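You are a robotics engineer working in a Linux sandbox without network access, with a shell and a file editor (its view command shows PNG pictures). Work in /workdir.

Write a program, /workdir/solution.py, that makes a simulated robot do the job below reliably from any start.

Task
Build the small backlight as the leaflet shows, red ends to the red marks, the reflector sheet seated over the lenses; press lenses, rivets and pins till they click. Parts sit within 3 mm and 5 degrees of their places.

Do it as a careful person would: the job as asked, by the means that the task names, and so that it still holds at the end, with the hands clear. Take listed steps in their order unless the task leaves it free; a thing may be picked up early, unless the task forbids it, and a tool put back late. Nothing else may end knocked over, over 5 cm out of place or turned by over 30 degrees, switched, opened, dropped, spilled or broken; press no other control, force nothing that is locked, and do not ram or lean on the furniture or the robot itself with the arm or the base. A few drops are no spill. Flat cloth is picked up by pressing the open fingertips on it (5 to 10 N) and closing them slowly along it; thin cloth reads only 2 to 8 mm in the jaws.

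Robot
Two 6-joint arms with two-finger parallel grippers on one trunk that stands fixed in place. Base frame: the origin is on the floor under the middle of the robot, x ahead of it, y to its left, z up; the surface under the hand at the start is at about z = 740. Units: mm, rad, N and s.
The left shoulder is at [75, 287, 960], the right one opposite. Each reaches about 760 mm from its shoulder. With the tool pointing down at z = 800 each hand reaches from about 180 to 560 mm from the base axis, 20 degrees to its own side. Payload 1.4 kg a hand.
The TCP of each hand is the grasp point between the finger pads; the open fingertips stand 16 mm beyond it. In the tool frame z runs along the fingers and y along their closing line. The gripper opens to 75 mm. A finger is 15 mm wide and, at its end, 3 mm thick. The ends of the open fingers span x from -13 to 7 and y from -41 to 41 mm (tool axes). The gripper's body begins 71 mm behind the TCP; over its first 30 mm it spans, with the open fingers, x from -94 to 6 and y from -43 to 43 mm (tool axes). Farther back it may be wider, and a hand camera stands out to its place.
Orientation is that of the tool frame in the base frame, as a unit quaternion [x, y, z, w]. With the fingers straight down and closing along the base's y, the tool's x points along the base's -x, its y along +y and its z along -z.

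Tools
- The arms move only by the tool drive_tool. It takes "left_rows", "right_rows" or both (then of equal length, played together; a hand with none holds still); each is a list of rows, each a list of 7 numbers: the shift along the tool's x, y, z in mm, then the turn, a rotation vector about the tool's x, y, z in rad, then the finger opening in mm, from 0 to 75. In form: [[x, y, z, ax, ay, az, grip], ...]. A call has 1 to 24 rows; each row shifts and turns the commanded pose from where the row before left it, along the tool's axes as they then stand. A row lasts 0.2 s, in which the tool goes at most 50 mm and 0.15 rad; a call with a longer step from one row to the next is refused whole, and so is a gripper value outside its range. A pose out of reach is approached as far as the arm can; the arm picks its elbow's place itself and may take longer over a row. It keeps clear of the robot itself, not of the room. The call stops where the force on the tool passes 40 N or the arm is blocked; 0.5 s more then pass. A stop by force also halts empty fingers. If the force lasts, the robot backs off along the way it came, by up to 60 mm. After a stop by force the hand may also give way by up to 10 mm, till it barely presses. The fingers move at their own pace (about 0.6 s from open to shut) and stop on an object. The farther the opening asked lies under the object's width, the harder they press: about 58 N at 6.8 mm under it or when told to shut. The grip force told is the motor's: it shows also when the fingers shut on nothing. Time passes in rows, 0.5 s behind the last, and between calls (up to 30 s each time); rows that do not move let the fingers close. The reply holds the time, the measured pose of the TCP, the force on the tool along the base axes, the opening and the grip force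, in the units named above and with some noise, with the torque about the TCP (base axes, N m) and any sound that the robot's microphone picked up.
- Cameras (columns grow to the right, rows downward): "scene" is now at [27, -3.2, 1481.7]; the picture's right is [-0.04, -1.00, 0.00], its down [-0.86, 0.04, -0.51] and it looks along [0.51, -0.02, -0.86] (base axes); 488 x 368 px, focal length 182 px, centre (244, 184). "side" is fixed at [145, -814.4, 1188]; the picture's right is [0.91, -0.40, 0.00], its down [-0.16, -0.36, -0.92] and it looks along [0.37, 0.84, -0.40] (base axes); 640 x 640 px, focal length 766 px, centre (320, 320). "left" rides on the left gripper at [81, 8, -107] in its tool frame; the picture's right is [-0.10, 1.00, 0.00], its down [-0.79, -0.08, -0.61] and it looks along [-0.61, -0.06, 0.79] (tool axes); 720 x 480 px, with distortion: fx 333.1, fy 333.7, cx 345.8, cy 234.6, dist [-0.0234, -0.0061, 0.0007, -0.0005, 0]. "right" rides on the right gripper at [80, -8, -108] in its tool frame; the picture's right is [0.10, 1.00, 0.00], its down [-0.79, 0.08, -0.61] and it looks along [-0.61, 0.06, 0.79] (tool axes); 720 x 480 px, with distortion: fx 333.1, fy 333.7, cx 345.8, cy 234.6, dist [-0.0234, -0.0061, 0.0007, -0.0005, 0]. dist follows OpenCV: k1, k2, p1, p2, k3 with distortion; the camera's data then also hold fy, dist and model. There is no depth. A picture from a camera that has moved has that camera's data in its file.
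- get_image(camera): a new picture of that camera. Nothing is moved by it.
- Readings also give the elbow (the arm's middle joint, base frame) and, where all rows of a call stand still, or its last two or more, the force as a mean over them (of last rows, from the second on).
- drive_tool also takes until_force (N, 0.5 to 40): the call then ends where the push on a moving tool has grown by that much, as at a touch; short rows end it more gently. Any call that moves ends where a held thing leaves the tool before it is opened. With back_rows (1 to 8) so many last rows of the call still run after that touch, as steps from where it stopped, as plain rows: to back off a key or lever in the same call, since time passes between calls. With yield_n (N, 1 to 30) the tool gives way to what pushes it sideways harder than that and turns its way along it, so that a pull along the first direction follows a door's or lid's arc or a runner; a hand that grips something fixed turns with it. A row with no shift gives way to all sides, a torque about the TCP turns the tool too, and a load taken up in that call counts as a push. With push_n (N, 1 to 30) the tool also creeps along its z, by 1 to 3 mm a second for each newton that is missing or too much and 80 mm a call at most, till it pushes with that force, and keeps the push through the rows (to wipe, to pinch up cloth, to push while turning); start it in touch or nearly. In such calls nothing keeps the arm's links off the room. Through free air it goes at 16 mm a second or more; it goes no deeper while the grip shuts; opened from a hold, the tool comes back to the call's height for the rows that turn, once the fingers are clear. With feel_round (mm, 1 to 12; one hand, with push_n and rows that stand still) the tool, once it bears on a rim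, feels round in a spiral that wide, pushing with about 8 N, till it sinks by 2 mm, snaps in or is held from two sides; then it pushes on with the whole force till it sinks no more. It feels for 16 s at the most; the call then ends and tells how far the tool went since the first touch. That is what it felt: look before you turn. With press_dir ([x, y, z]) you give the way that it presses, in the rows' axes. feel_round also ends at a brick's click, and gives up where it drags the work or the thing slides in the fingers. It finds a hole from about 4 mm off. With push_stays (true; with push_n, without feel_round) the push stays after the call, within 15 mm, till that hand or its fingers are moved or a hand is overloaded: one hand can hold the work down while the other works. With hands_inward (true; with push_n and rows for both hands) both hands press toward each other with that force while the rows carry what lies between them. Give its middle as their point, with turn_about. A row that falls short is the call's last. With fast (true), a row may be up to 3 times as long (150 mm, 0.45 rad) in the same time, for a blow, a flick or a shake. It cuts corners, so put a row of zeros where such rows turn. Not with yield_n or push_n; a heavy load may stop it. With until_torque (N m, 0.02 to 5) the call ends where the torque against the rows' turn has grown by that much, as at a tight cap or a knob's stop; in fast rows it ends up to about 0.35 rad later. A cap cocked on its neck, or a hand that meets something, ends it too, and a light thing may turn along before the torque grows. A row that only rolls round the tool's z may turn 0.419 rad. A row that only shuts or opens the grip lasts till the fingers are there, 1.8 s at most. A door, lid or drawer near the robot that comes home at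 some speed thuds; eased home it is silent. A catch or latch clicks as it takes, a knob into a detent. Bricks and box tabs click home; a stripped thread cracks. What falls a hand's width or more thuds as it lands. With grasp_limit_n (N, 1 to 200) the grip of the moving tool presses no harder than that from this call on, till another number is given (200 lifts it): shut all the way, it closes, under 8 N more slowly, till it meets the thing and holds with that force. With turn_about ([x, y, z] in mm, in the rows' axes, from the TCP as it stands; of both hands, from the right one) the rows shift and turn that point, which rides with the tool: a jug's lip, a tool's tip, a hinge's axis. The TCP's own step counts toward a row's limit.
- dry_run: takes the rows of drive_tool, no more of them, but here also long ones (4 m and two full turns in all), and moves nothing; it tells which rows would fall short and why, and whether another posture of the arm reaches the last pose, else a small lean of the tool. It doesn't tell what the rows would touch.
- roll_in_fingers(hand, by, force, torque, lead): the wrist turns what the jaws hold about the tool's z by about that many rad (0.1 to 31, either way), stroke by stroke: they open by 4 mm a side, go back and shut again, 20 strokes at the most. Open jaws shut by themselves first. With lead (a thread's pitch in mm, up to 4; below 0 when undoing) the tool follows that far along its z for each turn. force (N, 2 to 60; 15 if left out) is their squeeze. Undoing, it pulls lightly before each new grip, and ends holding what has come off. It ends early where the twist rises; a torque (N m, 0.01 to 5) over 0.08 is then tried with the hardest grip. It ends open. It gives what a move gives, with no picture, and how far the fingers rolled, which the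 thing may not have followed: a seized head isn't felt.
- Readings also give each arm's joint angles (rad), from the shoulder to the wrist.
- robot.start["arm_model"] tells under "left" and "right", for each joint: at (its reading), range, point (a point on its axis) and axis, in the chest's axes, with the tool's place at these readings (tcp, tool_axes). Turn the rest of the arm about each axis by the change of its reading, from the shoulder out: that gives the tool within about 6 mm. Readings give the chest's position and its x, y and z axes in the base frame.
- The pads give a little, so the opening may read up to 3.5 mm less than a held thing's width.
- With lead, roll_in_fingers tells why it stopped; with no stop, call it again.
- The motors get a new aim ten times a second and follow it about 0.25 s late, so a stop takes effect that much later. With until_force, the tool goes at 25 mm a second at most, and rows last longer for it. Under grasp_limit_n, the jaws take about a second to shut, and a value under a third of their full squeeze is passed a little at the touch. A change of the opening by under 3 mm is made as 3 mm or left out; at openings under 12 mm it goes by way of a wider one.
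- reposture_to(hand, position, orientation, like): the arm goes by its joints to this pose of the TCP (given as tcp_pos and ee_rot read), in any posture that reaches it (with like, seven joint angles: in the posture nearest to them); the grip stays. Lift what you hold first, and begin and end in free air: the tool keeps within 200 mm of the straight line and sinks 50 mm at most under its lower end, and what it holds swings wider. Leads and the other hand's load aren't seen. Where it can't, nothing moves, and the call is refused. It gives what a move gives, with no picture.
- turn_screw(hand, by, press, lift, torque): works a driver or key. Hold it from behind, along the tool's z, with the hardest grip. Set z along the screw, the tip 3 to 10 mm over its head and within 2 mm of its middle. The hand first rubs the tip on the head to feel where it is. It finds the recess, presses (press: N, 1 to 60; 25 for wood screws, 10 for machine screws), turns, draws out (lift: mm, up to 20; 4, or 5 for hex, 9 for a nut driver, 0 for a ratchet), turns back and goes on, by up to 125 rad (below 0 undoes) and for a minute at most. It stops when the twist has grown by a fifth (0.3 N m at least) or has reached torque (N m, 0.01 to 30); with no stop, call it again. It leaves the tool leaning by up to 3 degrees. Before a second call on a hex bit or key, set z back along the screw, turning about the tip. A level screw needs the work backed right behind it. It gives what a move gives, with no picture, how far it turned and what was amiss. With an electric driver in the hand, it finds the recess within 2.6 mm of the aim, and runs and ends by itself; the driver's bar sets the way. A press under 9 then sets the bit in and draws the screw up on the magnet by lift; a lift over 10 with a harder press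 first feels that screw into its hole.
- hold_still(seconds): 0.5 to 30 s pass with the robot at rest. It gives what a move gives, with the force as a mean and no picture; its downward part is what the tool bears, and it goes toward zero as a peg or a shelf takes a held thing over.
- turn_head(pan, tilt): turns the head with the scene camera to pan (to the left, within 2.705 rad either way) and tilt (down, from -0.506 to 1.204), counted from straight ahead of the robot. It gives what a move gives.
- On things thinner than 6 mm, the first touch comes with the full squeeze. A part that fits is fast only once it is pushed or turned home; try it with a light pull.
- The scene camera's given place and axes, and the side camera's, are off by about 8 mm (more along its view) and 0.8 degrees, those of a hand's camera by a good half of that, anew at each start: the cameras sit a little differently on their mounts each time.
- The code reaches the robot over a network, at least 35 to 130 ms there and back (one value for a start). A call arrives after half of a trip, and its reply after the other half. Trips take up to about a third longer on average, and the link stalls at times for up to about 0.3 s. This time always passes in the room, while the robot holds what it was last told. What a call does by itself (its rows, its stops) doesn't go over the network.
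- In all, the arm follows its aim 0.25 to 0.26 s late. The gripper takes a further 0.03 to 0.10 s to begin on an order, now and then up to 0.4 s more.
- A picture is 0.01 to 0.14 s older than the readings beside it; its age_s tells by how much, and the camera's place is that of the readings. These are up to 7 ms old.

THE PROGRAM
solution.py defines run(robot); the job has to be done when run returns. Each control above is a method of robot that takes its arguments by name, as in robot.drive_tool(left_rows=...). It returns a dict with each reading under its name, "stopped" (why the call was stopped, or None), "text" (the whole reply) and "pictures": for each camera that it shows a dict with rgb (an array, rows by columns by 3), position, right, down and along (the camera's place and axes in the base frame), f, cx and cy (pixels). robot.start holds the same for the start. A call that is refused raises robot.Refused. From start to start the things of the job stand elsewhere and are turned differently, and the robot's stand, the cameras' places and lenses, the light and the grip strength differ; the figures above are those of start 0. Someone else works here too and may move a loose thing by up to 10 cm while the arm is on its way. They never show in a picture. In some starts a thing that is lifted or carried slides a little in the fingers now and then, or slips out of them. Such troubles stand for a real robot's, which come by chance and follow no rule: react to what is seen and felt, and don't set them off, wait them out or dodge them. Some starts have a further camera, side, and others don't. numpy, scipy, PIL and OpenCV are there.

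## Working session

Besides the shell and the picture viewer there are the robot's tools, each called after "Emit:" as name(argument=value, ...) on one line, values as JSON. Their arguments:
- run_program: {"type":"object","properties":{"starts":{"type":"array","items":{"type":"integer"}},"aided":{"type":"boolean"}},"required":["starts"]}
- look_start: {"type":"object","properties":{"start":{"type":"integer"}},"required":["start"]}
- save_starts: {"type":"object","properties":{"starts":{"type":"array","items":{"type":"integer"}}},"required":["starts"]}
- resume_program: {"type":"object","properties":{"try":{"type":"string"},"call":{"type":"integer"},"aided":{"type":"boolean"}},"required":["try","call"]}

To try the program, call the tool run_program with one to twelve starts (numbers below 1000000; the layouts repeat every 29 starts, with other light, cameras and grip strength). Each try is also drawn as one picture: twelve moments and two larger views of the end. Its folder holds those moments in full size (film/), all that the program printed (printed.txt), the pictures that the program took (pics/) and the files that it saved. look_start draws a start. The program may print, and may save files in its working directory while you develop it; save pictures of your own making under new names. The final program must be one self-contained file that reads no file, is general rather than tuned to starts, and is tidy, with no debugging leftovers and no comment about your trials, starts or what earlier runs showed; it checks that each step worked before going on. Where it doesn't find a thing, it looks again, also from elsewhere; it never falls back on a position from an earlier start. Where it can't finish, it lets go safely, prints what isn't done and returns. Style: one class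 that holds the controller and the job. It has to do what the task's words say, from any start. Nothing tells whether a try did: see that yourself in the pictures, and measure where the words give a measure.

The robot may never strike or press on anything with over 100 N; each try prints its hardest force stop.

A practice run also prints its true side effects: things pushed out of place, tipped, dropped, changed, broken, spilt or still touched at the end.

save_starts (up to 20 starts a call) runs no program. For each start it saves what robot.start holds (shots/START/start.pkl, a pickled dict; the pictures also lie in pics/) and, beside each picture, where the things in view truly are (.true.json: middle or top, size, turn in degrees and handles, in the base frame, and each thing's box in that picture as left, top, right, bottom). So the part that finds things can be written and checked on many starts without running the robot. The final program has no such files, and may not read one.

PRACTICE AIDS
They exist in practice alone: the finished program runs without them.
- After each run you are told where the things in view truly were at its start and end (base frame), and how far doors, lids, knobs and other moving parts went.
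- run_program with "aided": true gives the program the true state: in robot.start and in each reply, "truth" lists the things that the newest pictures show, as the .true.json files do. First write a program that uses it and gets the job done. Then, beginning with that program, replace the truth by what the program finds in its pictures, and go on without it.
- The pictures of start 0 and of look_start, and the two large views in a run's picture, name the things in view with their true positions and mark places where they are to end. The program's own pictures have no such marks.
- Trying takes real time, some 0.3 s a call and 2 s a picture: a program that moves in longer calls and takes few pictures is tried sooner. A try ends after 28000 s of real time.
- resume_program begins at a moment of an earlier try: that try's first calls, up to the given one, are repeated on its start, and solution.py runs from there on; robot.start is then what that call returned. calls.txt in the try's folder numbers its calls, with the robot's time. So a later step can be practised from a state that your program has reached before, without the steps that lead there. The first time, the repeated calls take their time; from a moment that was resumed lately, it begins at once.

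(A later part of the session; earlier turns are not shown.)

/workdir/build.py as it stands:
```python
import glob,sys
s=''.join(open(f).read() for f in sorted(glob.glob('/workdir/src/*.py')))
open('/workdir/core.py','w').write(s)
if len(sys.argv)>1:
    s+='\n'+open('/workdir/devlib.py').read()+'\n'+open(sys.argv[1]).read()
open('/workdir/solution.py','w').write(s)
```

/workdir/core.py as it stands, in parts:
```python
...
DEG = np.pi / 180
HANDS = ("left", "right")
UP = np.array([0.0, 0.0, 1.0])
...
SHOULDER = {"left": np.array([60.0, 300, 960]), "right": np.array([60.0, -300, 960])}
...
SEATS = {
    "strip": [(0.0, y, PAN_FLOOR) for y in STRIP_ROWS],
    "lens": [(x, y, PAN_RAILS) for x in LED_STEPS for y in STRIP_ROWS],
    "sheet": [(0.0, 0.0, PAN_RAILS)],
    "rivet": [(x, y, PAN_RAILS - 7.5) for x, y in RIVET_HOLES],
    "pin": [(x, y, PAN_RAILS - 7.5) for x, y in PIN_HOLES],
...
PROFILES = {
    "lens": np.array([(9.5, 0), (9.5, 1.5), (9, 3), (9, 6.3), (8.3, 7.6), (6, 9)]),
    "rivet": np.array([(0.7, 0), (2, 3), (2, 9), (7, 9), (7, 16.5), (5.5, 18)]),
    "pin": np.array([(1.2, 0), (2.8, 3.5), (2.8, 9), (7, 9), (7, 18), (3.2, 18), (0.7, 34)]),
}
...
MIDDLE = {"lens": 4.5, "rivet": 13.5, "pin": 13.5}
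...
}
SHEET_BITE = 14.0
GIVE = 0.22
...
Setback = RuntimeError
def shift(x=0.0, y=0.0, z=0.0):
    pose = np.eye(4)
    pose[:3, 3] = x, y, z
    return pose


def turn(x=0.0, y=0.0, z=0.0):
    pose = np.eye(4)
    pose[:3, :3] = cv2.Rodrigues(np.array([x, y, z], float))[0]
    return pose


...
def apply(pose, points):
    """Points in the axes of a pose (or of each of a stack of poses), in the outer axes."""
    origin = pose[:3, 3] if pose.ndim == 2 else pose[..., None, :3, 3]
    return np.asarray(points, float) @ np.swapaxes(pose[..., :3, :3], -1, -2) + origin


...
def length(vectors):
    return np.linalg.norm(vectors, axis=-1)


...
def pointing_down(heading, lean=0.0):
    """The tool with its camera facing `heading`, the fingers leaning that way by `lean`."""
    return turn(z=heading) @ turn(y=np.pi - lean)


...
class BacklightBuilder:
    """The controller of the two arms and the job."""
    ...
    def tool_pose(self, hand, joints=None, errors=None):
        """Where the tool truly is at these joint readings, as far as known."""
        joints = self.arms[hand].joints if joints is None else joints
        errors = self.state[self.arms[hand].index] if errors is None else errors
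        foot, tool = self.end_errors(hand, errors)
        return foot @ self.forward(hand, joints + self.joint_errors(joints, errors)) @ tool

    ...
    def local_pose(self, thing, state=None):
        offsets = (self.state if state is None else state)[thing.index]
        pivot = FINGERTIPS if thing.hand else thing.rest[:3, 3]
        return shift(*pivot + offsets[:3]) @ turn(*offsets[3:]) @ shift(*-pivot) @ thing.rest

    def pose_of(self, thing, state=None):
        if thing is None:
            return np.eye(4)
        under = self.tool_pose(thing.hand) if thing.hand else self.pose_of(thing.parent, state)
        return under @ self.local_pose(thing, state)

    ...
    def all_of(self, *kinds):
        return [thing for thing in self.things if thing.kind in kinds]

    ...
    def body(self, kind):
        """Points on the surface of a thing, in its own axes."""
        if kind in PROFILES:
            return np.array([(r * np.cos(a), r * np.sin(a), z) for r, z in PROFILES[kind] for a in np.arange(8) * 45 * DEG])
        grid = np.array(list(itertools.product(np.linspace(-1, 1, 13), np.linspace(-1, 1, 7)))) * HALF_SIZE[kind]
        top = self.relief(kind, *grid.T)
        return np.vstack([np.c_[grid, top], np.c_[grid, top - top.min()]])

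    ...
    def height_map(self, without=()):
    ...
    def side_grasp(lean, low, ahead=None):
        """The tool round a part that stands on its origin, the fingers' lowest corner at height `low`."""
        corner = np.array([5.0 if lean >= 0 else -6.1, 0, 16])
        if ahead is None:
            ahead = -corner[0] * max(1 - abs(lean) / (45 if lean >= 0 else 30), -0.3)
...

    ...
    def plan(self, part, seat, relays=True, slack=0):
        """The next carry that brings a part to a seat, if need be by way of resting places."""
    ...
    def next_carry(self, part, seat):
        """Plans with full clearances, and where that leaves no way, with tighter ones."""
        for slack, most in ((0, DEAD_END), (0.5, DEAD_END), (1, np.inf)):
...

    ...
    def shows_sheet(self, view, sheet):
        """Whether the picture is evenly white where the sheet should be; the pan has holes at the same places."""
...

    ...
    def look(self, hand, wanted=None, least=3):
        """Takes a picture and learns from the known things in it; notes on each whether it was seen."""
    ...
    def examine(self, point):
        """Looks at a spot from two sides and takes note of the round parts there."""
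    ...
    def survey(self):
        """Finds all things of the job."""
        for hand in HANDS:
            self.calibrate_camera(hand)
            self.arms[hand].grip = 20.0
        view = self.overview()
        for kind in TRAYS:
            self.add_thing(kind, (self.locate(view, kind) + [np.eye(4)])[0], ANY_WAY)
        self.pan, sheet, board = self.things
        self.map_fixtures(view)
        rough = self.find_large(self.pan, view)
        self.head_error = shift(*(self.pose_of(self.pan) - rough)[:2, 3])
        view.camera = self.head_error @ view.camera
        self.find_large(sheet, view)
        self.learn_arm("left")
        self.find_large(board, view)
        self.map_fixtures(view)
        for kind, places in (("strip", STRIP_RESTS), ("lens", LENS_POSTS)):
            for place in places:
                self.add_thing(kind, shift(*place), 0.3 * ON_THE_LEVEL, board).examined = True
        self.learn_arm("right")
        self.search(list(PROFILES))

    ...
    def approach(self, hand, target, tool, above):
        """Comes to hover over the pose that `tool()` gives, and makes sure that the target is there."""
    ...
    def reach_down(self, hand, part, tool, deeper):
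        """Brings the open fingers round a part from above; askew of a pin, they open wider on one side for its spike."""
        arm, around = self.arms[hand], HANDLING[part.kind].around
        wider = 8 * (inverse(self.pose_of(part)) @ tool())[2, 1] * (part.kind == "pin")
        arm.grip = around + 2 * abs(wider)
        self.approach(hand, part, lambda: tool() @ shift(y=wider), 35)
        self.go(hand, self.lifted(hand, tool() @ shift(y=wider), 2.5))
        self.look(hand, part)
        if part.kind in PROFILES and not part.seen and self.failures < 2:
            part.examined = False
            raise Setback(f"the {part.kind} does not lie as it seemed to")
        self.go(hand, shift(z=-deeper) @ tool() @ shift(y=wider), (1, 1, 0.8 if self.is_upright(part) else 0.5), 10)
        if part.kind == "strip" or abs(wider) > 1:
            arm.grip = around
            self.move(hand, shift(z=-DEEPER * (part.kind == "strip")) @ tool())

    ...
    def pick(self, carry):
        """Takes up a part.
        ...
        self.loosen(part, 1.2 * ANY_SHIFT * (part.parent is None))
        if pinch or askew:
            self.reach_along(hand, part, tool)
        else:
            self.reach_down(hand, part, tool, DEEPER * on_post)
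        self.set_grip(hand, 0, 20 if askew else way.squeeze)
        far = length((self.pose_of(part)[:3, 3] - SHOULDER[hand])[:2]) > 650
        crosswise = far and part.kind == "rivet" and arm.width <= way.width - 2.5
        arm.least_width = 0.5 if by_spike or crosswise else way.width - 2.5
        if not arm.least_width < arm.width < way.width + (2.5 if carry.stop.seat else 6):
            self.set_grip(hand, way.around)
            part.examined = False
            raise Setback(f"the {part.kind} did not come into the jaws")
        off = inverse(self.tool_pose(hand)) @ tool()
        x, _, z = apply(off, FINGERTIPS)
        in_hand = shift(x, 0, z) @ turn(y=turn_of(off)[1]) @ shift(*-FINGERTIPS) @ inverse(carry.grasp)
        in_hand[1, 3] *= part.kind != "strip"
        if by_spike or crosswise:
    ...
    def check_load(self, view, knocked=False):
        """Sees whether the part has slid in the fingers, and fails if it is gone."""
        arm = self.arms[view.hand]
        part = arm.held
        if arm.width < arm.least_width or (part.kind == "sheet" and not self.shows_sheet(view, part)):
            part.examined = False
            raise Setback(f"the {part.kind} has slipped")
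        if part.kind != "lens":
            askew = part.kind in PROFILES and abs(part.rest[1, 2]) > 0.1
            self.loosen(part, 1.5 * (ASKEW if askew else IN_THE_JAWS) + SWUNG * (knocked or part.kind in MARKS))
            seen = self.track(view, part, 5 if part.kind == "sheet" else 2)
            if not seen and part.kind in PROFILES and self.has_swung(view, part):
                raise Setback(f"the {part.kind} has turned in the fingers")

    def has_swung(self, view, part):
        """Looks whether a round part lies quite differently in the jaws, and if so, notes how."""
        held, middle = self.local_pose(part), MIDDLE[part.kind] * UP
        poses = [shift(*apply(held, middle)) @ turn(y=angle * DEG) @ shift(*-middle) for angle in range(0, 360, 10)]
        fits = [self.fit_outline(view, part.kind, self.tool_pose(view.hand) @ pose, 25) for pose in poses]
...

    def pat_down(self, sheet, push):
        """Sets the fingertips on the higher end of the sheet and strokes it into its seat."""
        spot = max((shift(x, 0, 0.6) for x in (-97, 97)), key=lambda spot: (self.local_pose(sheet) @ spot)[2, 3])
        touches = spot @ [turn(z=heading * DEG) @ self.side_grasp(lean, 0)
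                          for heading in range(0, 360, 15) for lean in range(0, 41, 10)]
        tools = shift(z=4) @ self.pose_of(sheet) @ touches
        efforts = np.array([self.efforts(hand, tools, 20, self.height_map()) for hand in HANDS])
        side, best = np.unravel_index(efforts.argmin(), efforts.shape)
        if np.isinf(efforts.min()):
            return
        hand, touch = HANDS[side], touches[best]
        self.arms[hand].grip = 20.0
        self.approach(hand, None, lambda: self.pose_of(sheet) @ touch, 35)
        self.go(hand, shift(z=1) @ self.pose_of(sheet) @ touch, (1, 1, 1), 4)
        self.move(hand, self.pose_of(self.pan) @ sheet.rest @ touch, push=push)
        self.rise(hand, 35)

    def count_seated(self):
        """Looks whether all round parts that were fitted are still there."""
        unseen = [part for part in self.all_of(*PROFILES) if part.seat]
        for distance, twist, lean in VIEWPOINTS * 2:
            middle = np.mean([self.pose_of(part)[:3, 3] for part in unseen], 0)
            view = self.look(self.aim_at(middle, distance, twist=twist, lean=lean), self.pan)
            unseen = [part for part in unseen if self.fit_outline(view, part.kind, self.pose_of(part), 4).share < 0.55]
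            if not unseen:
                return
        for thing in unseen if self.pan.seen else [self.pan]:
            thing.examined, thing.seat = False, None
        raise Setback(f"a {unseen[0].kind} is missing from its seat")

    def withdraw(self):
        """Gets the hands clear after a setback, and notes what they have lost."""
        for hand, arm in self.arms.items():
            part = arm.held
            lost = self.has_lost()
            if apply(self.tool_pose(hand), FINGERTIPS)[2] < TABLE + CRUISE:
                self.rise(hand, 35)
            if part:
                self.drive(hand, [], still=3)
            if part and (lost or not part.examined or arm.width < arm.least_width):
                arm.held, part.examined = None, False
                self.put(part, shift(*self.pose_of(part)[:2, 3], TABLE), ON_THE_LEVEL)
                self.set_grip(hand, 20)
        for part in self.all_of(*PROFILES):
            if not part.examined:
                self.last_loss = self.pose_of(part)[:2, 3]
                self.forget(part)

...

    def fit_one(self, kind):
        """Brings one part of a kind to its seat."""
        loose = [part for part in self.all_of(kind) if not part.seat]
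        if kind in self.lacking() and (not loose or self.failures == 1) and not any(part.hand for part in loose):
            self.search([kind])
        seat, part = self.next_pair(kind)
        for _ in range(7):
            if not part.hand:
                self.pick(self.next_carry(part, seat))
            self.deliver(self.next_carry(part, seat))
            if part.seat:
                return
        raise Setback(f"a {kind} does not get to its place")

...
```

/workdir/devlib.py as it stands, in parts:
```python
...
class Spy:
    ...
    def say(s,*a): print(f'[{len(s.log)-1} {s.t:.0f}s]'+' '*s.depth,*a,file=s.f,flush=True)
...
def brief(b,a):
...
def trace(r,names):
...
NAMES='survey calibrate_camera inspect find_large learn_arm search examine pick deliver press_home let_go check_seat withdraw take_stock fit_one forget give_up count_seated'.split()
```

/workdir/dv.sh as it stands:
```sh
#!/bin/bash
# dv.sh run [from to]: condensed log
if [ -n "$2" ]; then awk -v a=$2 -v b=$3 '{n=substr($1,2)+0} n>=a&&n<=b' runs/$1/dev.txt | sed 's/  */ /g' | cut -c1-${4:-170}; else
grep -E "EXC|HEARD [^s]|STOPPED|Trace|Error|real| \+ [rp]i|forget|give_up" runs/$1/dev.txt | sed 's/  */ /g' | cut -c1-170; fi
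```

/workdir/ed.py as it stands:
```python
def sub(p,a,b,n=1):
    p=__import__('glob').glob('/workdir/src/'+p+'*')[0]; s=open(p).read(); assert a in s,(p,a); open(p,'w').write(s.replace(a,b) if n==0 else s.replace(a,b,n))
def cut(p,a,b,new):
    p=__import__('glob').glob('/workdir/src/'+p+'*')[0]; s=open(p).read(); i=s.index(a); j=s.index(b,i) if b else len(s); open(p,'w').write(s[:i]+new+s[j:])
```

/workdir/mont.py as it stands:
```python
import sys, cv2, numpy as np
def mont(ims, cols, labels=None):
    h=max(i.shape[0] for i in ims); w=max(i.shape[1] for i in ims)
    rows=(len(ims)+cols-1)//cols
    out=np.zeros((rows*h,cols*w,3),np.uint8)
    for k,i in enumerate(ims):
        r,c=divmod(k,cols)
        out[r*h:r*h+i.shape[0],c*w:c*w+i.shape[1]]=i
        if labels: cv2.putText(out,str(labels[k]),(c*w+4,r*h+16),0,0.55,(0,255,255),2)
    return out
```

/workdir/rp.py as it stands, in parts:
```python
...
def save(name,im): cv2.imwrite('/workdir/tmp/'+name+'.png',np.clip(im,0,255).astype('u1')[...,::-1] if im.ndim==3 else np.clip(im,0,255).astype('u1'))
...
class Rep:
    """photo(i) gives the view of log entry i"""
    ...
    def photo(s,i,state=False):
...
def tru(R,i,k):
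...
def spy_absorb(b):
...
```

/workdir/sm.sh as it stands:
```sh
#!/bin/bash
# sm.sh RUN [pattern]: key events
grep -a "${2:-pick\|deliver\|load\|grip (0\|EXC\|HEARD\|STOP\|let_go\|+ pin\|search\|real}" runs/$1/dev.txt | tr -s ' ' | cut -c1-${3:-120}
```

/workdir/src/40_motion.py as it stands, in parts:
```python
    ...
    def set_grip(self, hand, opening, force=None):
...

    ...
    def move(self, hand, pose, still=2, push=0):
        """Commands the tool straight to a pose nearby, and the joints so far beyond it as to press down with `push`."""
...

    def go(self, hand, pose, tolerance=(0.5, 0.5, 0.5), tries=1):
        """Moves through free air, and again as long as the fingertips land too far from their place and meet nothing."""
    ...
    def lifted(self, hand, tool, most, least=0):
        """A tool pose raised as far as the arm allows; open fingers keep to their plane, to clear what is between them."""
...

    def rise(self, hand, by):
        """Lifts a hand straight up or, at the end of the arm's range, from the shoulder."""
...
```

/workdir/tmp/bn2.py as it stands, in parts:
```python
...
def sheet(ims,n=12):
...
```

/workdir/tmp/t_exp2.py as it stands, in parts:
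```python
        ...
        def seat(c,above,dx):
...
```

```bash
cd /workdir; for r in runs/052_*; do echo $r snaps $(grep -ac "HEARD snap" $r/dev.txt); ./sm.sh $(basename $r) "EXC\|HEARD [^s]\|STOP" 100 | grep -v "no hand"; done; n=$(grep -a "pin has slipped" runs/052_start361/dev.txt | head -1 | sed 's/^\[\([0-9]*\).*/\1/'); ./dv.sh 052_start361 $((n-26)) $((n+12)) 150; n=$(grep -a "not where it was" runs/052_start363/dev.txt | head -1 | sed 's/^\[\([0-9]*\).*/\1/'); echo; ./dv.sh 052_start363 $((n-12)) $((n+14)) 150
```

```text
runs/052_start349 snaps 16
runs/052_start351 snaps 16
[494 842s] EXC RuntimeError('the rivet does not lie as it seemed to')
[510 901s] EXC RuntimeError('the rivet does not lie as it seemed to')
[615 1095s] EXC RuntimeError('the rivet does not lie as it seemed to')
[631 1153s] EXC RuntimeError('the rivet does not lie as it seemed to')
runs/052_start354 snaps 16
runs/052_start356 snaps 16
runs/052_start357 snaps 17
[433 700s] EXC RuntimeError('the rivet is not where it was')
[464 760s] HEARD pop
runs/052_start358 snaps 16
[481 751s] EXC RuntimeError('the rivet does not lie as it seemed to')
[497 802s] EXC RuntimeError('the rivet does not lie as it seemed to')
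runs/052_start360 snaps 16
[470 720s] EXC RuntimeError('the rivet does not lie as it seemed to')
[486 774s] EXC RuntimeError('the rivet does not lie as it seemed to')
runs/052_start361 snaps 14
[567 929s] EXC RuntimeError('the pin has slipped')
runs/052_start363 snaps 11
[505 791s] EXC RuntimeError('the rivet is not where it was')
runs/052_start372 snaps 16
runs/052_start373 snaps 16
[81 230s] STOPPED stopped in row 5 (left hand): the held thing left the tool; the commanded pose is 
[82 230s] EXC RuntimeError('stopped in row 5 (left hand): the held thing left the tool; the commande
runs/052_start374 snaps 16
[541 894s] mv [442.8 136.2 766.5] miss [0.7 0.6 0.4] F [ 0.7 1.03 -0.01] w 12.5
[542 895s] mv [442.8 136.2 766.5] miss [0.7 0.6 0.4] F [ 0.74 0.3 -0.11] w 12.5
[543 896s] mv [442.8 136.2 761.5] miss [0.9 0.1 2.8] F [-1.1 -1.9 4.1] w 12.5
[544 897s] mv [442.8 136.2 756.5] miss [0.3 0.5 5.9] F [-6. -6.6 9.9] w 12.5
[544 898s] HEARD snap
[545 898s] mv [442.8 136.2 756.5] miss [-0.9 0.2 -1.3] F [-4.2 -4.5 12.9] w 12.5
[546 900s] mv [442.8 136.2 756.5] miss [0.3 1.1 1.9] F [0.7 1. 0.3] w 12.5
[546 900s] let_go right [-69. 0. 3.5] pan#9[441.4 202.6 740. ]y90t0
[547 900s] grip (23,) 23.5 [442.3 136.6 757.3]
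[548 902s] mv [442.5 136.5 792.3] miss [-1.1 -1.2 -2.1] F [ 0.7 0.59 -2.15] w 23.5
[548 902s] fit_one pin
[548 902s] pick right pin#26[ 765.1 -121.7 740. ]y-0t0 cost35.5 lean65 -> [401. -29. 740.]
[550 909s] look right ('pin', True) pin#29:70/0.32/d0.9 pin#26:74/0.31/d0.5
[551 912s] mv [ 752.3 -124. 777.5] miss [-0.6 -0. 1.2] F [-5.01 -1.47 2.18] w 26.6
[552 913s] mv [ 752.3 -124. 777.5] miss [0.9 0.4 0.8] F [-4.96 -1.75 1.36] w 26.6
[553 914s] mv [ 752.3 -124. 777.5] miss [-0.6 -0.1 -1.4] F [ 3.43 0.93 -0.74] w 26.6
[554 915s] mv [ 752.3 -124. 777.5] miss [ 0.3 -0.1 0. ] F [1.57 0.39 0.33] w 26.6
[555 915s] look right ('pin', True) pin#29:55/0.33/d0.4 pin#26:75/0.37/d0.1
[556 917s] mv [ 758.6 -123.9 774.6] miss [0.4 0.2 1.7] F [-6.67 -1.05 2.67] w 26.6
[557 918s] mv [ 758.6 -123.9 774.6] miss [-0.3 0.6 -0.2] F [-4.63 -1.01 1.6 ] w 26.6
[558 918s] look right ('pin', True) pin#26:77/0.26/d0.8
[559 920s] mv [ 765. -123.9 771.7] miss [0.1 0.5 0.9] F [-5.77 -1.38 1.93] w 26.6
[560 921s] mv [ 765. -123.9 771.7] miss [ 0. 0.6 -0.4] F [-3.2 -0.45 1.17] w 26.6
[561 921s] look right ('pin', True) pin#26:65/0.32/d1.6
[562 923s] mv [ 770.2 -124. 769.2] miss [-0.2 0.1 0.2] F [-7.19 -1.29 2.27] w 26.6
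[563 923s] look right ('pin', True) pin#26:61/0.41/d1.3
[564 925s] mv [ 770.3 -124.1 769.1] miss [ 0.3 -0.2 -0. ] F [ 0.51 -0.11 0.32] w 26.6
[565 927s] grip (0, 20) 0.6 [ 770.4 -124.1 768.6]
[566 929s] mv [ 770.4 -124.1 808.6] miss [-0.1 -1. -1. ] F [ 0.38 0.2 -0.93] w 0.3
[567 929s] look right pin#29:74/0.31/d1.2
[567 929s] EXC RuntimeError('the pin has slipped')
[567 929s] withdraw
[569 932s] grip (20,) 20.3 [ 770. -126.6 806.3]
[569 932s] forget pin#26[ 771.4 -107.9 740. ]y0t0
[569 932s] take_stock
[572 938s] inspect pan#9[441.3 202.6 740. ]y90t0
[574 943s] look left ('pan', True) sheet#10:14/0.28/d0.7
[574 943s] fit_one pin
[574 943s] search ['pin']
[576 948s] examine [ 771.4 -107.9 752. ]
[578 953s] look right pin#29:78/0.30/d2.0

[493 771s] mv [427. 62.8 757. ] miss [-0.4 -0.8 2. ] F [-3. -5.5 6.3] w 12.2
[493 772s] HEARD snap
[494 772s] mv [427. 62.8 757. ] miss [-1.5 -1.4 -0.6] F [-3.7 -5.6 14.2] w 12.2
[495 773s] mv [427. 62.8 757. ] miss [-0.2 -0.7 1.9] F [ 2.5 -1.3 3.3] w 12.2
[495 773s] let_go right [ 70. -59. 3.5] pan#9[485.4 128.4 740. ]y-90t0
[496 774s] grip (23,) 23.3 [427. 63.3 758.2]
[497 776s] mv [426.8 63.3 793.2] miss [-1.6 -0.2 -0.8] F [ 1.2 0.81 -1.87] w 23.3
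[497 776s] fit_one rivet
[497 776s] pick right rivet#27[ 765.8 -327.2 740. ]y-0t0 cost20.0 lean52 -> (-70.0, -59.0, 3.5)
[499 784s] look right ('rivet', False)
[499 784s] inspect rivet#27[ 765.8 -327.2 740. ]y-0t0 ['right']
[501 787s] look right ('rivet', False) pin#26:71/0.36/d2.8
[503 789s] look right ('rivet', False) pin#25:70/0.36/d2.1 pin#26:80/0.35/d1.2
[505 791s] look right ('rivet', False) pin#26:65/0.30/d2.3
[505 791s] EXC RuntimeError('the rivet is not where it was')
[505 791s] withdraw
[505 791s] forget rivet#27[ 765.9 -327.1 740. ]y-0t0
[505 791s] take_stock
[507 796s] inspect pan#9[485.4 128.5 740. ]y-90t0
[509 801s] look left ('pan', True) sheet#10:12/0.34/d0.3 pin#25:34/0.26/d0.8 pin#29:28/0.40/d0.2 pan#9:9/0.33/d0.2
[509 801s] fit_one rivet
[509 801s] search ['rivet']
[511 807s] examine [ 765.9 -327.1 752. ]
[513 812s] look right pin#25:64/0.31/d0.7 pin#26:77/0.34/d0.8
[515 814s] look right pin#26:90/0.31/d1.2
[515 814s] + rivet#30[ 766.3 -254.4 758. ]y180t180
[515 814s] EXC RuntimeError('no hand can bring a rivet to its place')
[515 814s] withdraw
[515 814s] take_stock
[517 849s] inspect pan#9[485.4 128.3 740. ]y-90t0
[519 855s] look left ('pan', True) rivet#30:68/0.13/d0.9 rivet#30:72/0.18/d1.2 sheet#10:12/0.27/d0.7 pin#25:39/0.27/d0.3 pin#29:25/0.48/d0.1 pan#9:9/0
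[519 855s] fit_one rivet
[519 855s] EXC RuntimeError('no hand can bring a rivet to its place')
[519 855s] withdraw
[519 855s] take_stock
```

```bash
cd /workdir && ./dv.sh 052_start357 456 470 140; cat > tmp/a61.py <<'E'
from rp import *
R=Rep('052_start363')
print([t for t in R.start['truth'] if 'rivet' in t['name']][-1]); print(tru(R,515,'rivet'))
R=Rep('052_start361')
for i in (550,555,558,561,563,567,578,580): print(i,tru(R,i,'pin'))
E
PYTHONPATH=.:$PYTHONPATH python3 tmp/a61.py; ./sm.sh 052_start361 "+ pin" 100; cat tmp/a55.py; python3 sh.py 052_start361 555 558 561 563 567 -c 230,170,470,400; cat sh.py
```

```text
[456 749s] look right pan#9:5/0.17/d0.6 sheet#10:10/0.41/d0.2
[456 749s] load w 12.5 [-0.95 -0.02 -0.92 0.1 -0.41 -0.1 ] rivet#24:42/0.34/d0.1
[456 749s] press_home right 
[457 750s] mv [486. 115.2 766.9] miss [-0.3 0.2 -0.2] F [-3.51 -3.13 0.63] w 12.5
[458 752s] mv [486. 115.2 762.9] miss [ 0.6 -0.1 0.3] F [-1.43 -0.97 0.61] w 12.5
[459 753s] mv [486. 115.2 762.9] miss [-0.7 -0.8 -1.3] F [ 2.37 2.79 -0.12] w 12.5
[460 754s] mv [486. 115.2 762.9] miss [0.2 0.7 0.7] F [-2.9 -2.88 0.65] w 12.5
[461 755s] mv [486. 115.2 757.9] miss [-0.3 0.1 1.4] F [-1.4 -1.3 2.2] w 12.5
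[462 756s] mv [486. 115.2 752.9] miss [-0.5 0.4 2. ] F [-0.6 -0.2 7.2] w 12.5
[463 757s] mv [486. 115.2 752.9] miss [-1.6 -0.4 -0.7] F [-1.8 -0.8 13.5] w 12.5
[463 759s] HEARD snap
[464 759s] mv [486. 115.2 752.9] miss [-2.5 -1. -3.9] F [-5.1 -4.9 22.7] w 12.5
[464 760s] HEARD pop
[465 760s] mv [486. 115.2 752.9] miss [-0.1 0.5 2.4] F [-5.7 -5.3 1.4] w 12.5
[466 760s] look right pan#9:3/0.28/d1.0
[466 760s] load w 12.5 [-0.84 0.11 -1.01 0.16 -0.79 -0.1 ] rivet#24:30/0.21/d0.1
[467 761s] grip (23,) 22.6 [487.1 115.6 756.5]
[468 762s] mv [486.2 115. 760. ] miss [ 0.9 0.8 -0.1] F [-2.28 -2.5 -0.05] w 22.6
[469 764s] mv [486.2 115. 760. ] miss [-0.9 -0.1 -1.7] F [ 3.31 3.13 -0.75] w 22.6
[470 765s] mv [486.2 115. 760. ] miss [-0.1 -0.7 -0.6] F [ 1.06 1.09 -0.91] w 22.6
{'name': 'push rivet', 'centre': [762.0, -329.0, 749.0], 'size': [14.0, 14.0, 18.0], 'yaw': 77.0, 'tilt': 0, 'foot_top_z': [740.0, 758.0]}
[([543.0, 56.0, 753.0], 140.0, 0, [744.0, 761.0]), ([425.0, 56.0, 753.0], -75.0, 0, [744.0, 761.0]), ([543.0, 196.0, 753.0], -66.0, 0, [744.0, 761.0]), ([764.0, -254.0, 749.0], -91.0, 180, [740.0, 757.0])]
550 []
555 []
558 []
561 []
563 []
567 []
578 []
580 []
[51 135s] + pin#26[ 764.2 -121.3 740. ]y0t0
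[51 135s] + pin#27[ 700.1 -166.6 740. ]y0t0
[55 144s] + pin#28[ 721.1 -277.4 740. ]y0t0
[55 144s] + pin#29[ 778.8 -280.3 740. ]y0t0
[580 956s] + pin#30[ 720.7 -159.4 747. ]y90t90
import glob,re,sys,numpy as np
rows=[]
for f in sorted(glob.glob('runs/04[4-6]_*/dev.txt')+glob.glob('runs/05*/dev.txt')):
    if len(sys.argv)>1 and not any(a in f for a in sys.argv[1:]): continue
    cur=None
    for l in open(f,errors='ignore'):
        m=re.search(r'^\[(\d+).* pick (\w+) (rivet|pin)#\d+\[([^\]]*)\]y\S+?t(\d+) cost(\S+) lean(\d+)',l)
        if m:
            p=np.array(m[4].split(),float); d=np.hypot(p[0]-60,p[1]-(300 if m[2]=='left' else -300)); cur=None
            if d>690: cur=[d,f[5:17],int(f[14:].split('/')[0])%29,m[1],m[3],'t'+m[5],'c'+m[6],'l'+m[7]]; rows.append(cur)
        elif cur:
            if 'grip (0' in l: cur.append('w'+l.split(')')[1].split()[0])
            if 'EXC' in l: cur.append(l.split("('")[1][:30]); cur=None
            elif 'let_go' in l: cur.append('ok'); cur=None
for r in sorted(rows,key=lambda r:(r[4],r[0])): print('%.0f'%r[0],*r[1:])
"""python3 sh.py run i j k ... [-c x0,y0,x1,y1] : montage of logged pictures with model overlay (state before the picture)"""
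import sys; from rp import *
a=sys.argv[1:]; crop=None; raw='-r' in a
if raw: a.remove('-r')
if '-c' in a: k=a.index('-c'); crop=list(map(int,a[k+1].split(','))); del a[k:k+2]
R=Rep(a[0]); ims=[]
for i in map(int,a[1:]):
    if R.L[i][1]['camera'] not in HANDS:
        ims.append(cv2.resize(list(dec(R.L[i][2])['pictures'].values())[0]['rgb'],(720,480),interpolation=cv2.INTER_CUBIC)); continue
    v=R.photo(i,True); b=R.b; im=v.rgb.astype('u1'); x0,y0,x1,y1=crop or (0,0,720,480); s=min(720/(x1-x0),480/(y1-y0))
    im=cv2.resize(im[y0:y1,x0:x1],None,fx=s,fy=s,interpolation=cv2.INTER_CUBIC)
    for t in b.things*(not raw):
        P=b.pose_of(t)
        if apply(inverse(v.camera),P[:3,3])[2]<20: continue
        pts=MARKS[t.kind][:,:3] if t.kind in MARKS else b.outline(v,t.kind,P)[0][::3]
        for p in b.project(v,apply(P,pts)): cv2.circle(im,tuple((((p-[x0,y0]+.5)*s-.5)*16).astype(int)),20 if t.kind in MARKS else 10,(255,0,0) if t.kind!='strip' else (0,0,255),-1,cv2.LINE_AA,4)
    cv2.putText(im,str(i),(5,20),0,.7,(255,255,0),2); ims.append(im)
while len(ims)%2 and len(ims)>1: ims.append(ims[0]*0)
save('m',np.vstack([np.hstack(ims[k:k+2]) for k in range(0,len(ims),2)]))
```

View /workdir/tmp/m.png

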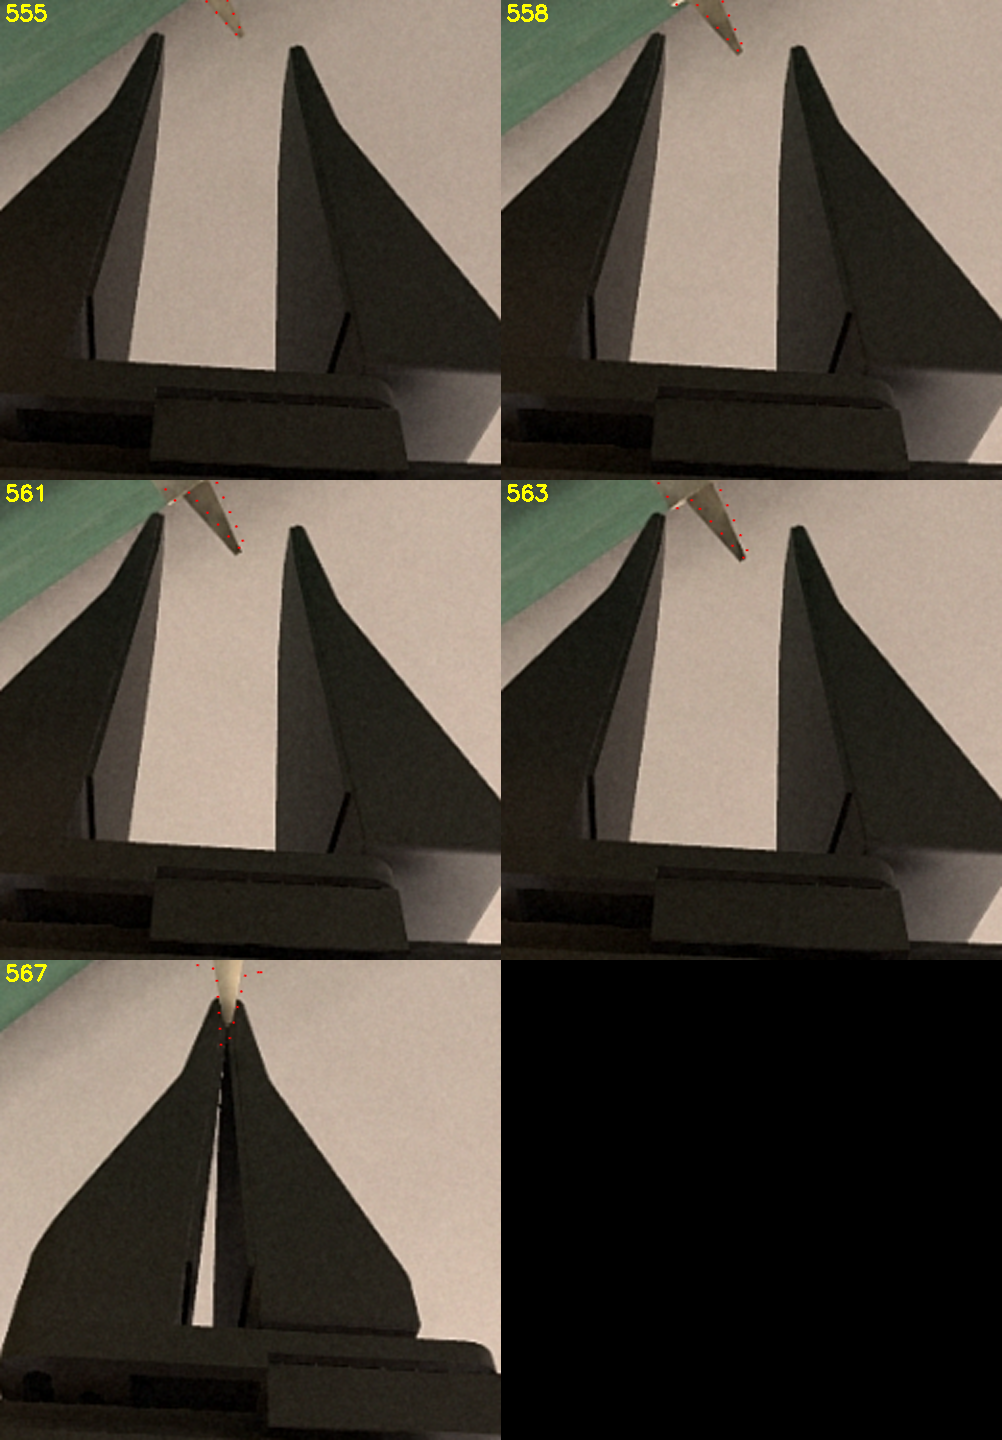

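```bash
cd /workdir; python3 tmp/a55.py | cut -c1-110; cat src/10_kin.py | sed -n 1,73p; cat > tmp/a62.py <<'E'
from rp import *
R=Rep('052_start361'); v=R.photo(567,True); b=R.b; a=b.arms['right']; p=a.held; a.least_width=-1
rec=spy_absorb(b); print(b.local_pose(p))
try: b.check_load(v)
except Exception as e: print(e)
print([(len(r[1]),np.median(r[3])) for r in rec]); print(b.local_pose(p), apply(b.local_pose(p),34*UP))
c=b.next_carry(p,SEATS['pin'][0]); print(brief(b,c))
E
PYTHONPATH=.:$PYTHONPATH python3 tmp/a62.py
```

```text
704 046_start312 22 653 pin t0 c22.9 l55 w2.5 ok
718 044_start42/ 13 55 pin t0 c28.1 l64 w2.9 ok
718 045_start274 13 596 pin t0 c31.6 l64 w2.5 ok
719 044_start71/ 13 55 pin t0 c27.4 l64 w2.6 ok
727 044_start33/ 4 64 pin t0 c25.7 l61 w4.6 ok
727 045_start274 13 551 pin t0 c36.2 l64 w2.2 ok
727 052_start361 13 548 pin t0 c35.5 l65 w0.6 the pin has slipped')

727 044_start71/ 13 222 pin t0 c36.5 l70 the fingers do not get round t
728 044_start71/ 13 256 pin t0 c36.5 l70 the fingers do not get round t
728 046_start294 4 649 pin t0 c27.9 l61 w2.6 ok
728 044_start71/ 13 288 pin t0 c36.9 l66 the pin is not where it was')

728 050_start332 13 574 pin t0 c35.7 l64 w0.0 the pin did not come into the 
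728 044_start42/ 13 104 pin t0 c34.6 l68 w0.8 ok
744 046_start318 28 654 pin t0 c31.7 l66 w2.5 ok
745 044_start57/ 28 56 pin t0 c32.7 l65 w2.5 ok
693 050_start345 26 538 rivet t0 c25.0 l52 w14.2 ok
694 052_start374 26 523 rivet t0 c21.7 l52 w12.2 ok
704 045_start276 15 497 rivet t0 c19.9 l52 w12.3 ok
704 050_start335 16 521 rivet t0 c24.0 l57 w12.9 ok
706 052_start363 15 497 rivet t0 c20.0 l52 the rivet is not where it was'
707 046_start292 2 515 rivet t0 c26.8 l55 w8.0 the rivet did not come into th
707 050_start319 0 651 rivet t0 c20.8 l52 w12.2 ok
708 050_start321 2 523 rivet t0 c26.3 l57 w13.9 ok
708 050_start330 11 550 rivet t0 c26.2 l55 w13.8 ok
721 050_start340 21 472 rivet t0 c25.5 l57 w14.6 ok
721 046_start311 21 486 rivet t0 c28.2 l57 w13.3 ok
721 044_start54/ 25 82 rivet t0 c33.8 l62 w14.3 ok
722 052_start373 25 532 rivet t0 c35.8 l62 w14.3 ok
722 044_start83/ 25 61 rivet t0 c36.0 l62 w14.3 ok
723 050_start344 25 609 rivet t0 c37.0 l62 w7.8 ok
728 044_start33/ 4 111 rivet t0 c32.9 l62 w0.0 the rivet did not come into th
729 050_start326 7 497 rivet t0 c29.5 l59 w14.5 ok
730 046_start294 4 483 rivet t0 c34.1 l61 w8.0 the rivet did not come into th
    # ------------------------------------------------------------ kinematics

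    @staticmethod
    def forward(hand, joints):
        pose = shift(*SHOULDER[hand])
        for axis, angle, link in zip(JOINT_AXES, joints, LINKS):
            pose[:3, :3] = pose[:3, :3] @ cv2.Rodrigues(axis * angle)[0]
            pose[:3, 3] += pose[:3, :3] @ link
        pose[:3, [0, 2]] *= -1
        return pose

    @staticmethod
    def backward(hand, poses):
        """The joint angles for one or many tool poses; NaN where the arm is too short."""
        across, closing, along, tcp = np.moveaxis(poses[..., :3, :], -1, 0)
        x, y, z = np.moveaxis(tcp + LINKS[5, 2] * along + LINKS[5, 0] * across - SHOULDER[hand], -1, 0)
        swing = np.arctan2(y, x)

        def aside(axis):
            return axis[..., 1] * np.cos(swing) - axis[..., 0] * np.sin(swing)

        pitch = np.arctan2(-along[..., 0] * np.cos(swing) - along[..., 1] * np.sin(swing), -along[..., 2])
        out = np.hypot(x, y) - LINKS[0, 0] - LINKS[3, 2] * np.sin(pitch)
        up = z - LINKS[3, 2] * np.cos(pitch)
        upper, fore = length(LINKS[1:3])
        cosine = (out ** 2 + up ** 2 - upper ** 2 - fore ** 2) / (2 * upper * fore)
        bend = np.arccos(np.where(np.abs(cosine) <= 1, cosine, np.nan))
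        shoulder = np.arctan2(out, up) - np.arctan2(fore * np.sin(bend), upper + fore * cosine)
        elbow = bend - STRAIGHT
        return np.stack([swing, shoulder, elbow, pitch - shoulder - elbow, np.arcsin(np.clip(-aside(along), -1, 1)),
                         np.arctan2(aside(across), aside(closing))], -1)

    @staticmethod
    def joint_errors(joints, errors):
        upper, fore, hand = np.moveaxis(np.cumsum(joints[..., 1:4], -1), -1, 0)
        sag = np.zeros(joints.shape)
        sag[..., 1:5] = errors[12:16] * np.stack([np.sin(upper), np.cos(fore), -np.sin(hand), -np.sin(joints[..., 4])], -1)
        sag[..., 1] += errors[28] * np.cos(fore)
        return errors[6:12] + sag + errors[PLAY]

    @staticmethod
    def end_errors(hand, errors):
        foot = shift(*(SHOULDER[hand] + errors[3:6])) @ turn(*errors[:3]) @ shift(*-SHOULDER[hand])
        return foot, shift(*errors[19:22]) @ turn(*errors[16:19])

    def tool_pose(self, hand, joints=None, errors=None):
        """Where the tool truly is at these joint readings, as far as known."""
        joints = self.arms[hand].joints if joints is None else joints
        errors = self.state[self.arms[hand].index] if errors is None else errors
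        foot, tool = self.end_errors(hand, errors)
        return foot @ self.forward(hand, joints + self.joint_errors(joints, errors)) @ tool

    def joints_for(self, hand, poses):
        """The joint readings at which the tool truly has these poses; NaN out of reach."""
        errors = self.state[self.arms[hand].index]
        foot, tool = self.end_errors(hand, errors)
        true = self.backward(hand, inverse(foot) @ poses @ inverse(tool))
        joints = true - self.joint_errors(true - errors[6:12], errors)
        return np.where(np.all(self.joint_room(hand, joints) > 0, -1, keepdims=True), joints, np.nan)

    def elbow_error(self, hand, joints):
        """The turn of the elbow that an arm's shift amounts to; it grows fast as the arm gets straight."""
        x, y = self.state[self.arms[hand].index[3:5]]
        bend = np.maximum(joints[..., 2], JOINT_LOW[2]) + STRAIGHT
        return (x * np.cos(joints[..., 0]) + y * np.sin(joints[..., 0])) / (LINKS[1, 2] * np.sin(bend / 2))

    def joint_room(self, hand, joints):
        """How far each joint is from the ends of its useful range."""
        room = np.minimum(joints - JOINT_LOW, JOINT_HIGH - joints)
        sound = 1 - np.abs(self.elbow_error(hand, joints)) / MOST_ELBOW_ERROR
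        room[..., 2] = np.minimum(room[..., 2], sound * (joints[..., 2] + STRAIGHT))
        return room

[[-0.5   0.18 -0.85 27.72]
 [ 0.34  0.94 -0.01  0.16]
 [ 0.8  -0.29 -0.53 26.32]
 [ 0.    0.    0.    1.  ]]
[(44, np.float64(0.2330392722387098))]
[[-0.49  0.21 -0.85 32.8 ]
 [ 0.35  0.94  0.03 -1.88]
 [ 0.8  -0.28 -0.53 28.6 ]
 [ 0.    0.    0.    1.  ]] [ 3.98 -0.95 10.59]
right pin#26[ 771.5 -105.2  778.8]y-5t37 cost8.6 lean58 -> [ 25. -75.   3.]
```

```bash
cd /workdir && cat > tmp/e62.py <<'E'
from ed import *
sub('60','''        self.go(hand, self.lifted(hand, tool() @ shift(y=wider), 2.5))
        self.look(hand, part)
        if part.kind in PROFILES and not part.seen and self.failures < 2:
''','''        seen_from_above = part.seen
        self.go(hand, self.lifted(hand, tool() @ shift(y=wider), 2.5))
        self.look(hand, part)
        if part.kind in PROFILES and not (part.seen or seen_from_above) and self.failures < 2:
''')
sub('60','''        arm.least_width = 0.5 if by_spike or crosswise else way.width - 2.5
''','''        arm.least_width = -1 if by_spike else 0.5 if crosswise else way.width - 2.5
''')
sub('60','''        if arm.width < arm.least_width or (part.kind == "sheet" and not self.shows_sheet(view, part)):
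            part.examined = False
            raise Setback(f"the {part.kind} has slipped")
        if part.kind != "lens":
''','''        gone = arm.width < arm.least_width or (part.kind == "sheet" and not self.shows_sheet(view, part))
        if not gone and part.kind != "lens":
''')
sub('60','''                raise Setback(f"the {part.kind} has turned in the fingers")
''','''                raise Setback(f"the {part.kind} has turned in the fingers")
            gone = not seen and arm.width < 0.5
        if gone:
            part.examined = False
            raise Setback(f"the {part.kind} has slipped")
''')
cut('60','    def pat_down(self, sheet, push):','    def count_seated(self):','''    def stroke(self, thing, touches, way, push):
        """Sets the fingers on a thing in the handiest of these poses (in its axes), and draws them along, pressing down."""
        tools, heights = shift(z=2) @ self.pose_of(thing) @ touches, self.height_map(without=[thing])
        efforts = np.array([self.efforts(hand, tools, IDLE_OPENING, heights) for hand in HANDS])
        if np.isinf(efforts.min()):
            return
        side, best = np.unravel_index(efforts.argmin(), efforts.shape)
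        hand = HANDS[side]

        def tool():
            return self.pose_of(thing) @ touches[best]

        self.arms[hand].grip = IDLE_OPENING
        self.approach(hand, None, tool, 35)
        self.go(hand, shift(z=8) @ tool(), (1, 1, 1), 2)
        self.look(hand, thing)
        self.go(hand, shift(z=2) @ tool(), (1, 1, 1), 4)
        self.move(hand, tool(), push=push)
        self.move(hand, shift(*way) @ tool(), push=push)
        self.rise(hand, 35)

    def pat_down(self, sheet, push):
        """Strokes the higher end of the sheet into its seat."""
        spot = max((shift(x, 0, 0.6) for x in (-97, 97)), key=lambda spot: (self.local_pose(sheet) @ spot)[2, 3])
        touches = [turn(z=heading * DEG) @ self.side_grasp(lean, 0) for heading in range(0, 360, 15) for lean in (0, 15, 30)]
        way = (self.pose_of(self.pan) @ sheet.rest - self.pose_of(sheet)) @ spot
        self.stroke(sheet, spot @ touches, way[:3, 3], push)

    def pull_closer(self, part):
        """Lays the back of a finger on a round part that no grasp reaches, and draws it toward the robot."""
        pose = self.pose_of(part)
        top = np.r_[apply(pose, MIDDLE[part.kind] * UP)[:2], apply(pose, self.body(part.kind))[:, 2].max()]
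        outward = min(((top - shoulder)[:2] for shoulder in SHOULDER.values()), key=length)
        touches = [pointing_down(np.arctan2(*outward[::-1]), lean * DEG) @ turn(z=side * np.pi / 2)
                   @ shift(4, side * (IDLE_OPENING / 2 + 5.4), -1) for lean in range(40, 80, 2) for side in (-1, 1)]
        self.stroke(part, inverse(pose) @ shift(*top) @ touches, -25 * outward / length(outward), 2)
        part.examined = False

''')
sub('60','''            if not part.hand:
                self.pick(self.next_carry(part, seat))
''','''            if not part.hand:
                self.fetch(part, seat)
''')
sub('60','''    def fit_one(self, kind):''','''    def fetch(self, part, seat):
        """Takes up a part for a seat; where there is no way to, a round part is drawn closer for the next attempt."""
        try:
            carry = self.next_carry(part, seat)
        except Setback:
            if part.kind in PROFILES:
                self.pull_closer(part)
            raise
        self.pick(carry)

    def fit_one(self, kind):''')
sub('00','SHEET_BITE = 14.0','IDLE_OPENING = 20.0\nSHEET_BITE = 14.0')
sub('55','self.arms[hand].grip = 20.0','self.arms[hand].grip = IDLE_OPENING')
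sub('60','self.set_grip(hand, 20)','self.set_grip(hand, IDLE_OPENING)')
E
PYTHONPATH=. python3 tmp/e62.py && cat > tmp/t_drop.py <<'E'
def run(robot):
    r=Spy(robot); r.limit=640; trace(r,NAMES+['pull_closer','stroke'])
    try:
        b=r.b=BacklightBuilder(r); b.survey()
        dist=lambda p:min(length((b.pose_of(p)[:3,3]-SHOULDER[h])[:2]) for h in HANDS)
        for p in sorted(b.all_of('pin','rivet'),key=dist)[::-1][:3]:
          try:
            kind=p.kind; seat=SEATS[kind][1]; r.say('dist',dist(p))
            c=b.next_carry(p,seat); b.pick(c); h=c.hand
            b.go(h,shift(z=-25)@b.tool_pose(h)); b.set_grip(h,30); p.examined=False
            for k in range(3):
                b.setbacks=1; b.withdraw(); old=b.all_of(kind); b.examine(np.r_[b.last_loss,752])
                new=[q for q in b.all_of(kind) if all(q is not o for o in old)]
                if not new: r.say('EXC lost'); break
                p=new[0]; r.say('dist',dist(p),'cost',b.plan(p,seat,slack=1).cost)
                if k==2 or (k and dist(p)<640): break
                b.pull_closer(p)
          except Setback: b.withdraw()
    except KeyboardInterrupt: pass
    except Exception: r.say(traceback.format_exc()); print(traceback.format_exc())
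    r.save()
E
python3 build.py tmp/t_drop.py; cat > tmp/a63.py <<'E'
from rp import *
for run,i in (('052_start363',519),('052_start361',584)):
    R=Rep(run); i=min(k for k in R.pics if k>=i); v=R.photo(i,True); b=R.b; p=b.things[-1]; print(brief(b,p))
    def stroke(thing,touches,way,push):
        tools, heights = shift(z=2) @ b.pose_of(thing) @ touches, b.height_map(without=[thing])
        print(b.efforts('right', tools, IDLE_OPENING, heights).reshape(-1,2).T, way, apply(tools[10],[[0,12,16],[0,-12,16]]))
    b.stroke=stroke; b.pull_closer(p)
E
PYTHONPATH=.:$PYTHONPATH python3 tmp/a63.py
```

```text
rivet#30[ 767.1 -254.4  758. ]y-179t180
[[ inf  inf  inf  inf  inf 5.51 4.19 3.36 2.82 2.44 2.17 1.98 1.85 1.77 1.74 1.8  2.   2.47 3.51  inf]
 [ inf  inf  inf  inf  inf 6.65 4.74 4.09 3.87 4.01 4.57 5.66  inf  inf  inf  inf  inf  inf  inf  inf]] [-24.95  -1.61] [[ 781.05 -257.53  752.96]
 [ 796.45 -256.54  771.35]]
pin#30[ 721.7 -159.8  747. ]y94t90
[[ inf  inf  inf  inf 4.41 3.06 2.35 1.95 1.72 1.62 1.62 1.81 2.39 3.71  inf  inf  inf  inf  inf  inf]
 [ inf  inf  inf  inf 4.58 3.22 2.51 2.11 1.88 1.78 1.79 1.91 2.48 3.79  inf  inf  inf  inf  inf  inf]] [-24.35  -5.66] [[ 735.   -147.13  748.96]
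 [ 750.02 -143.64  767.35]]
```

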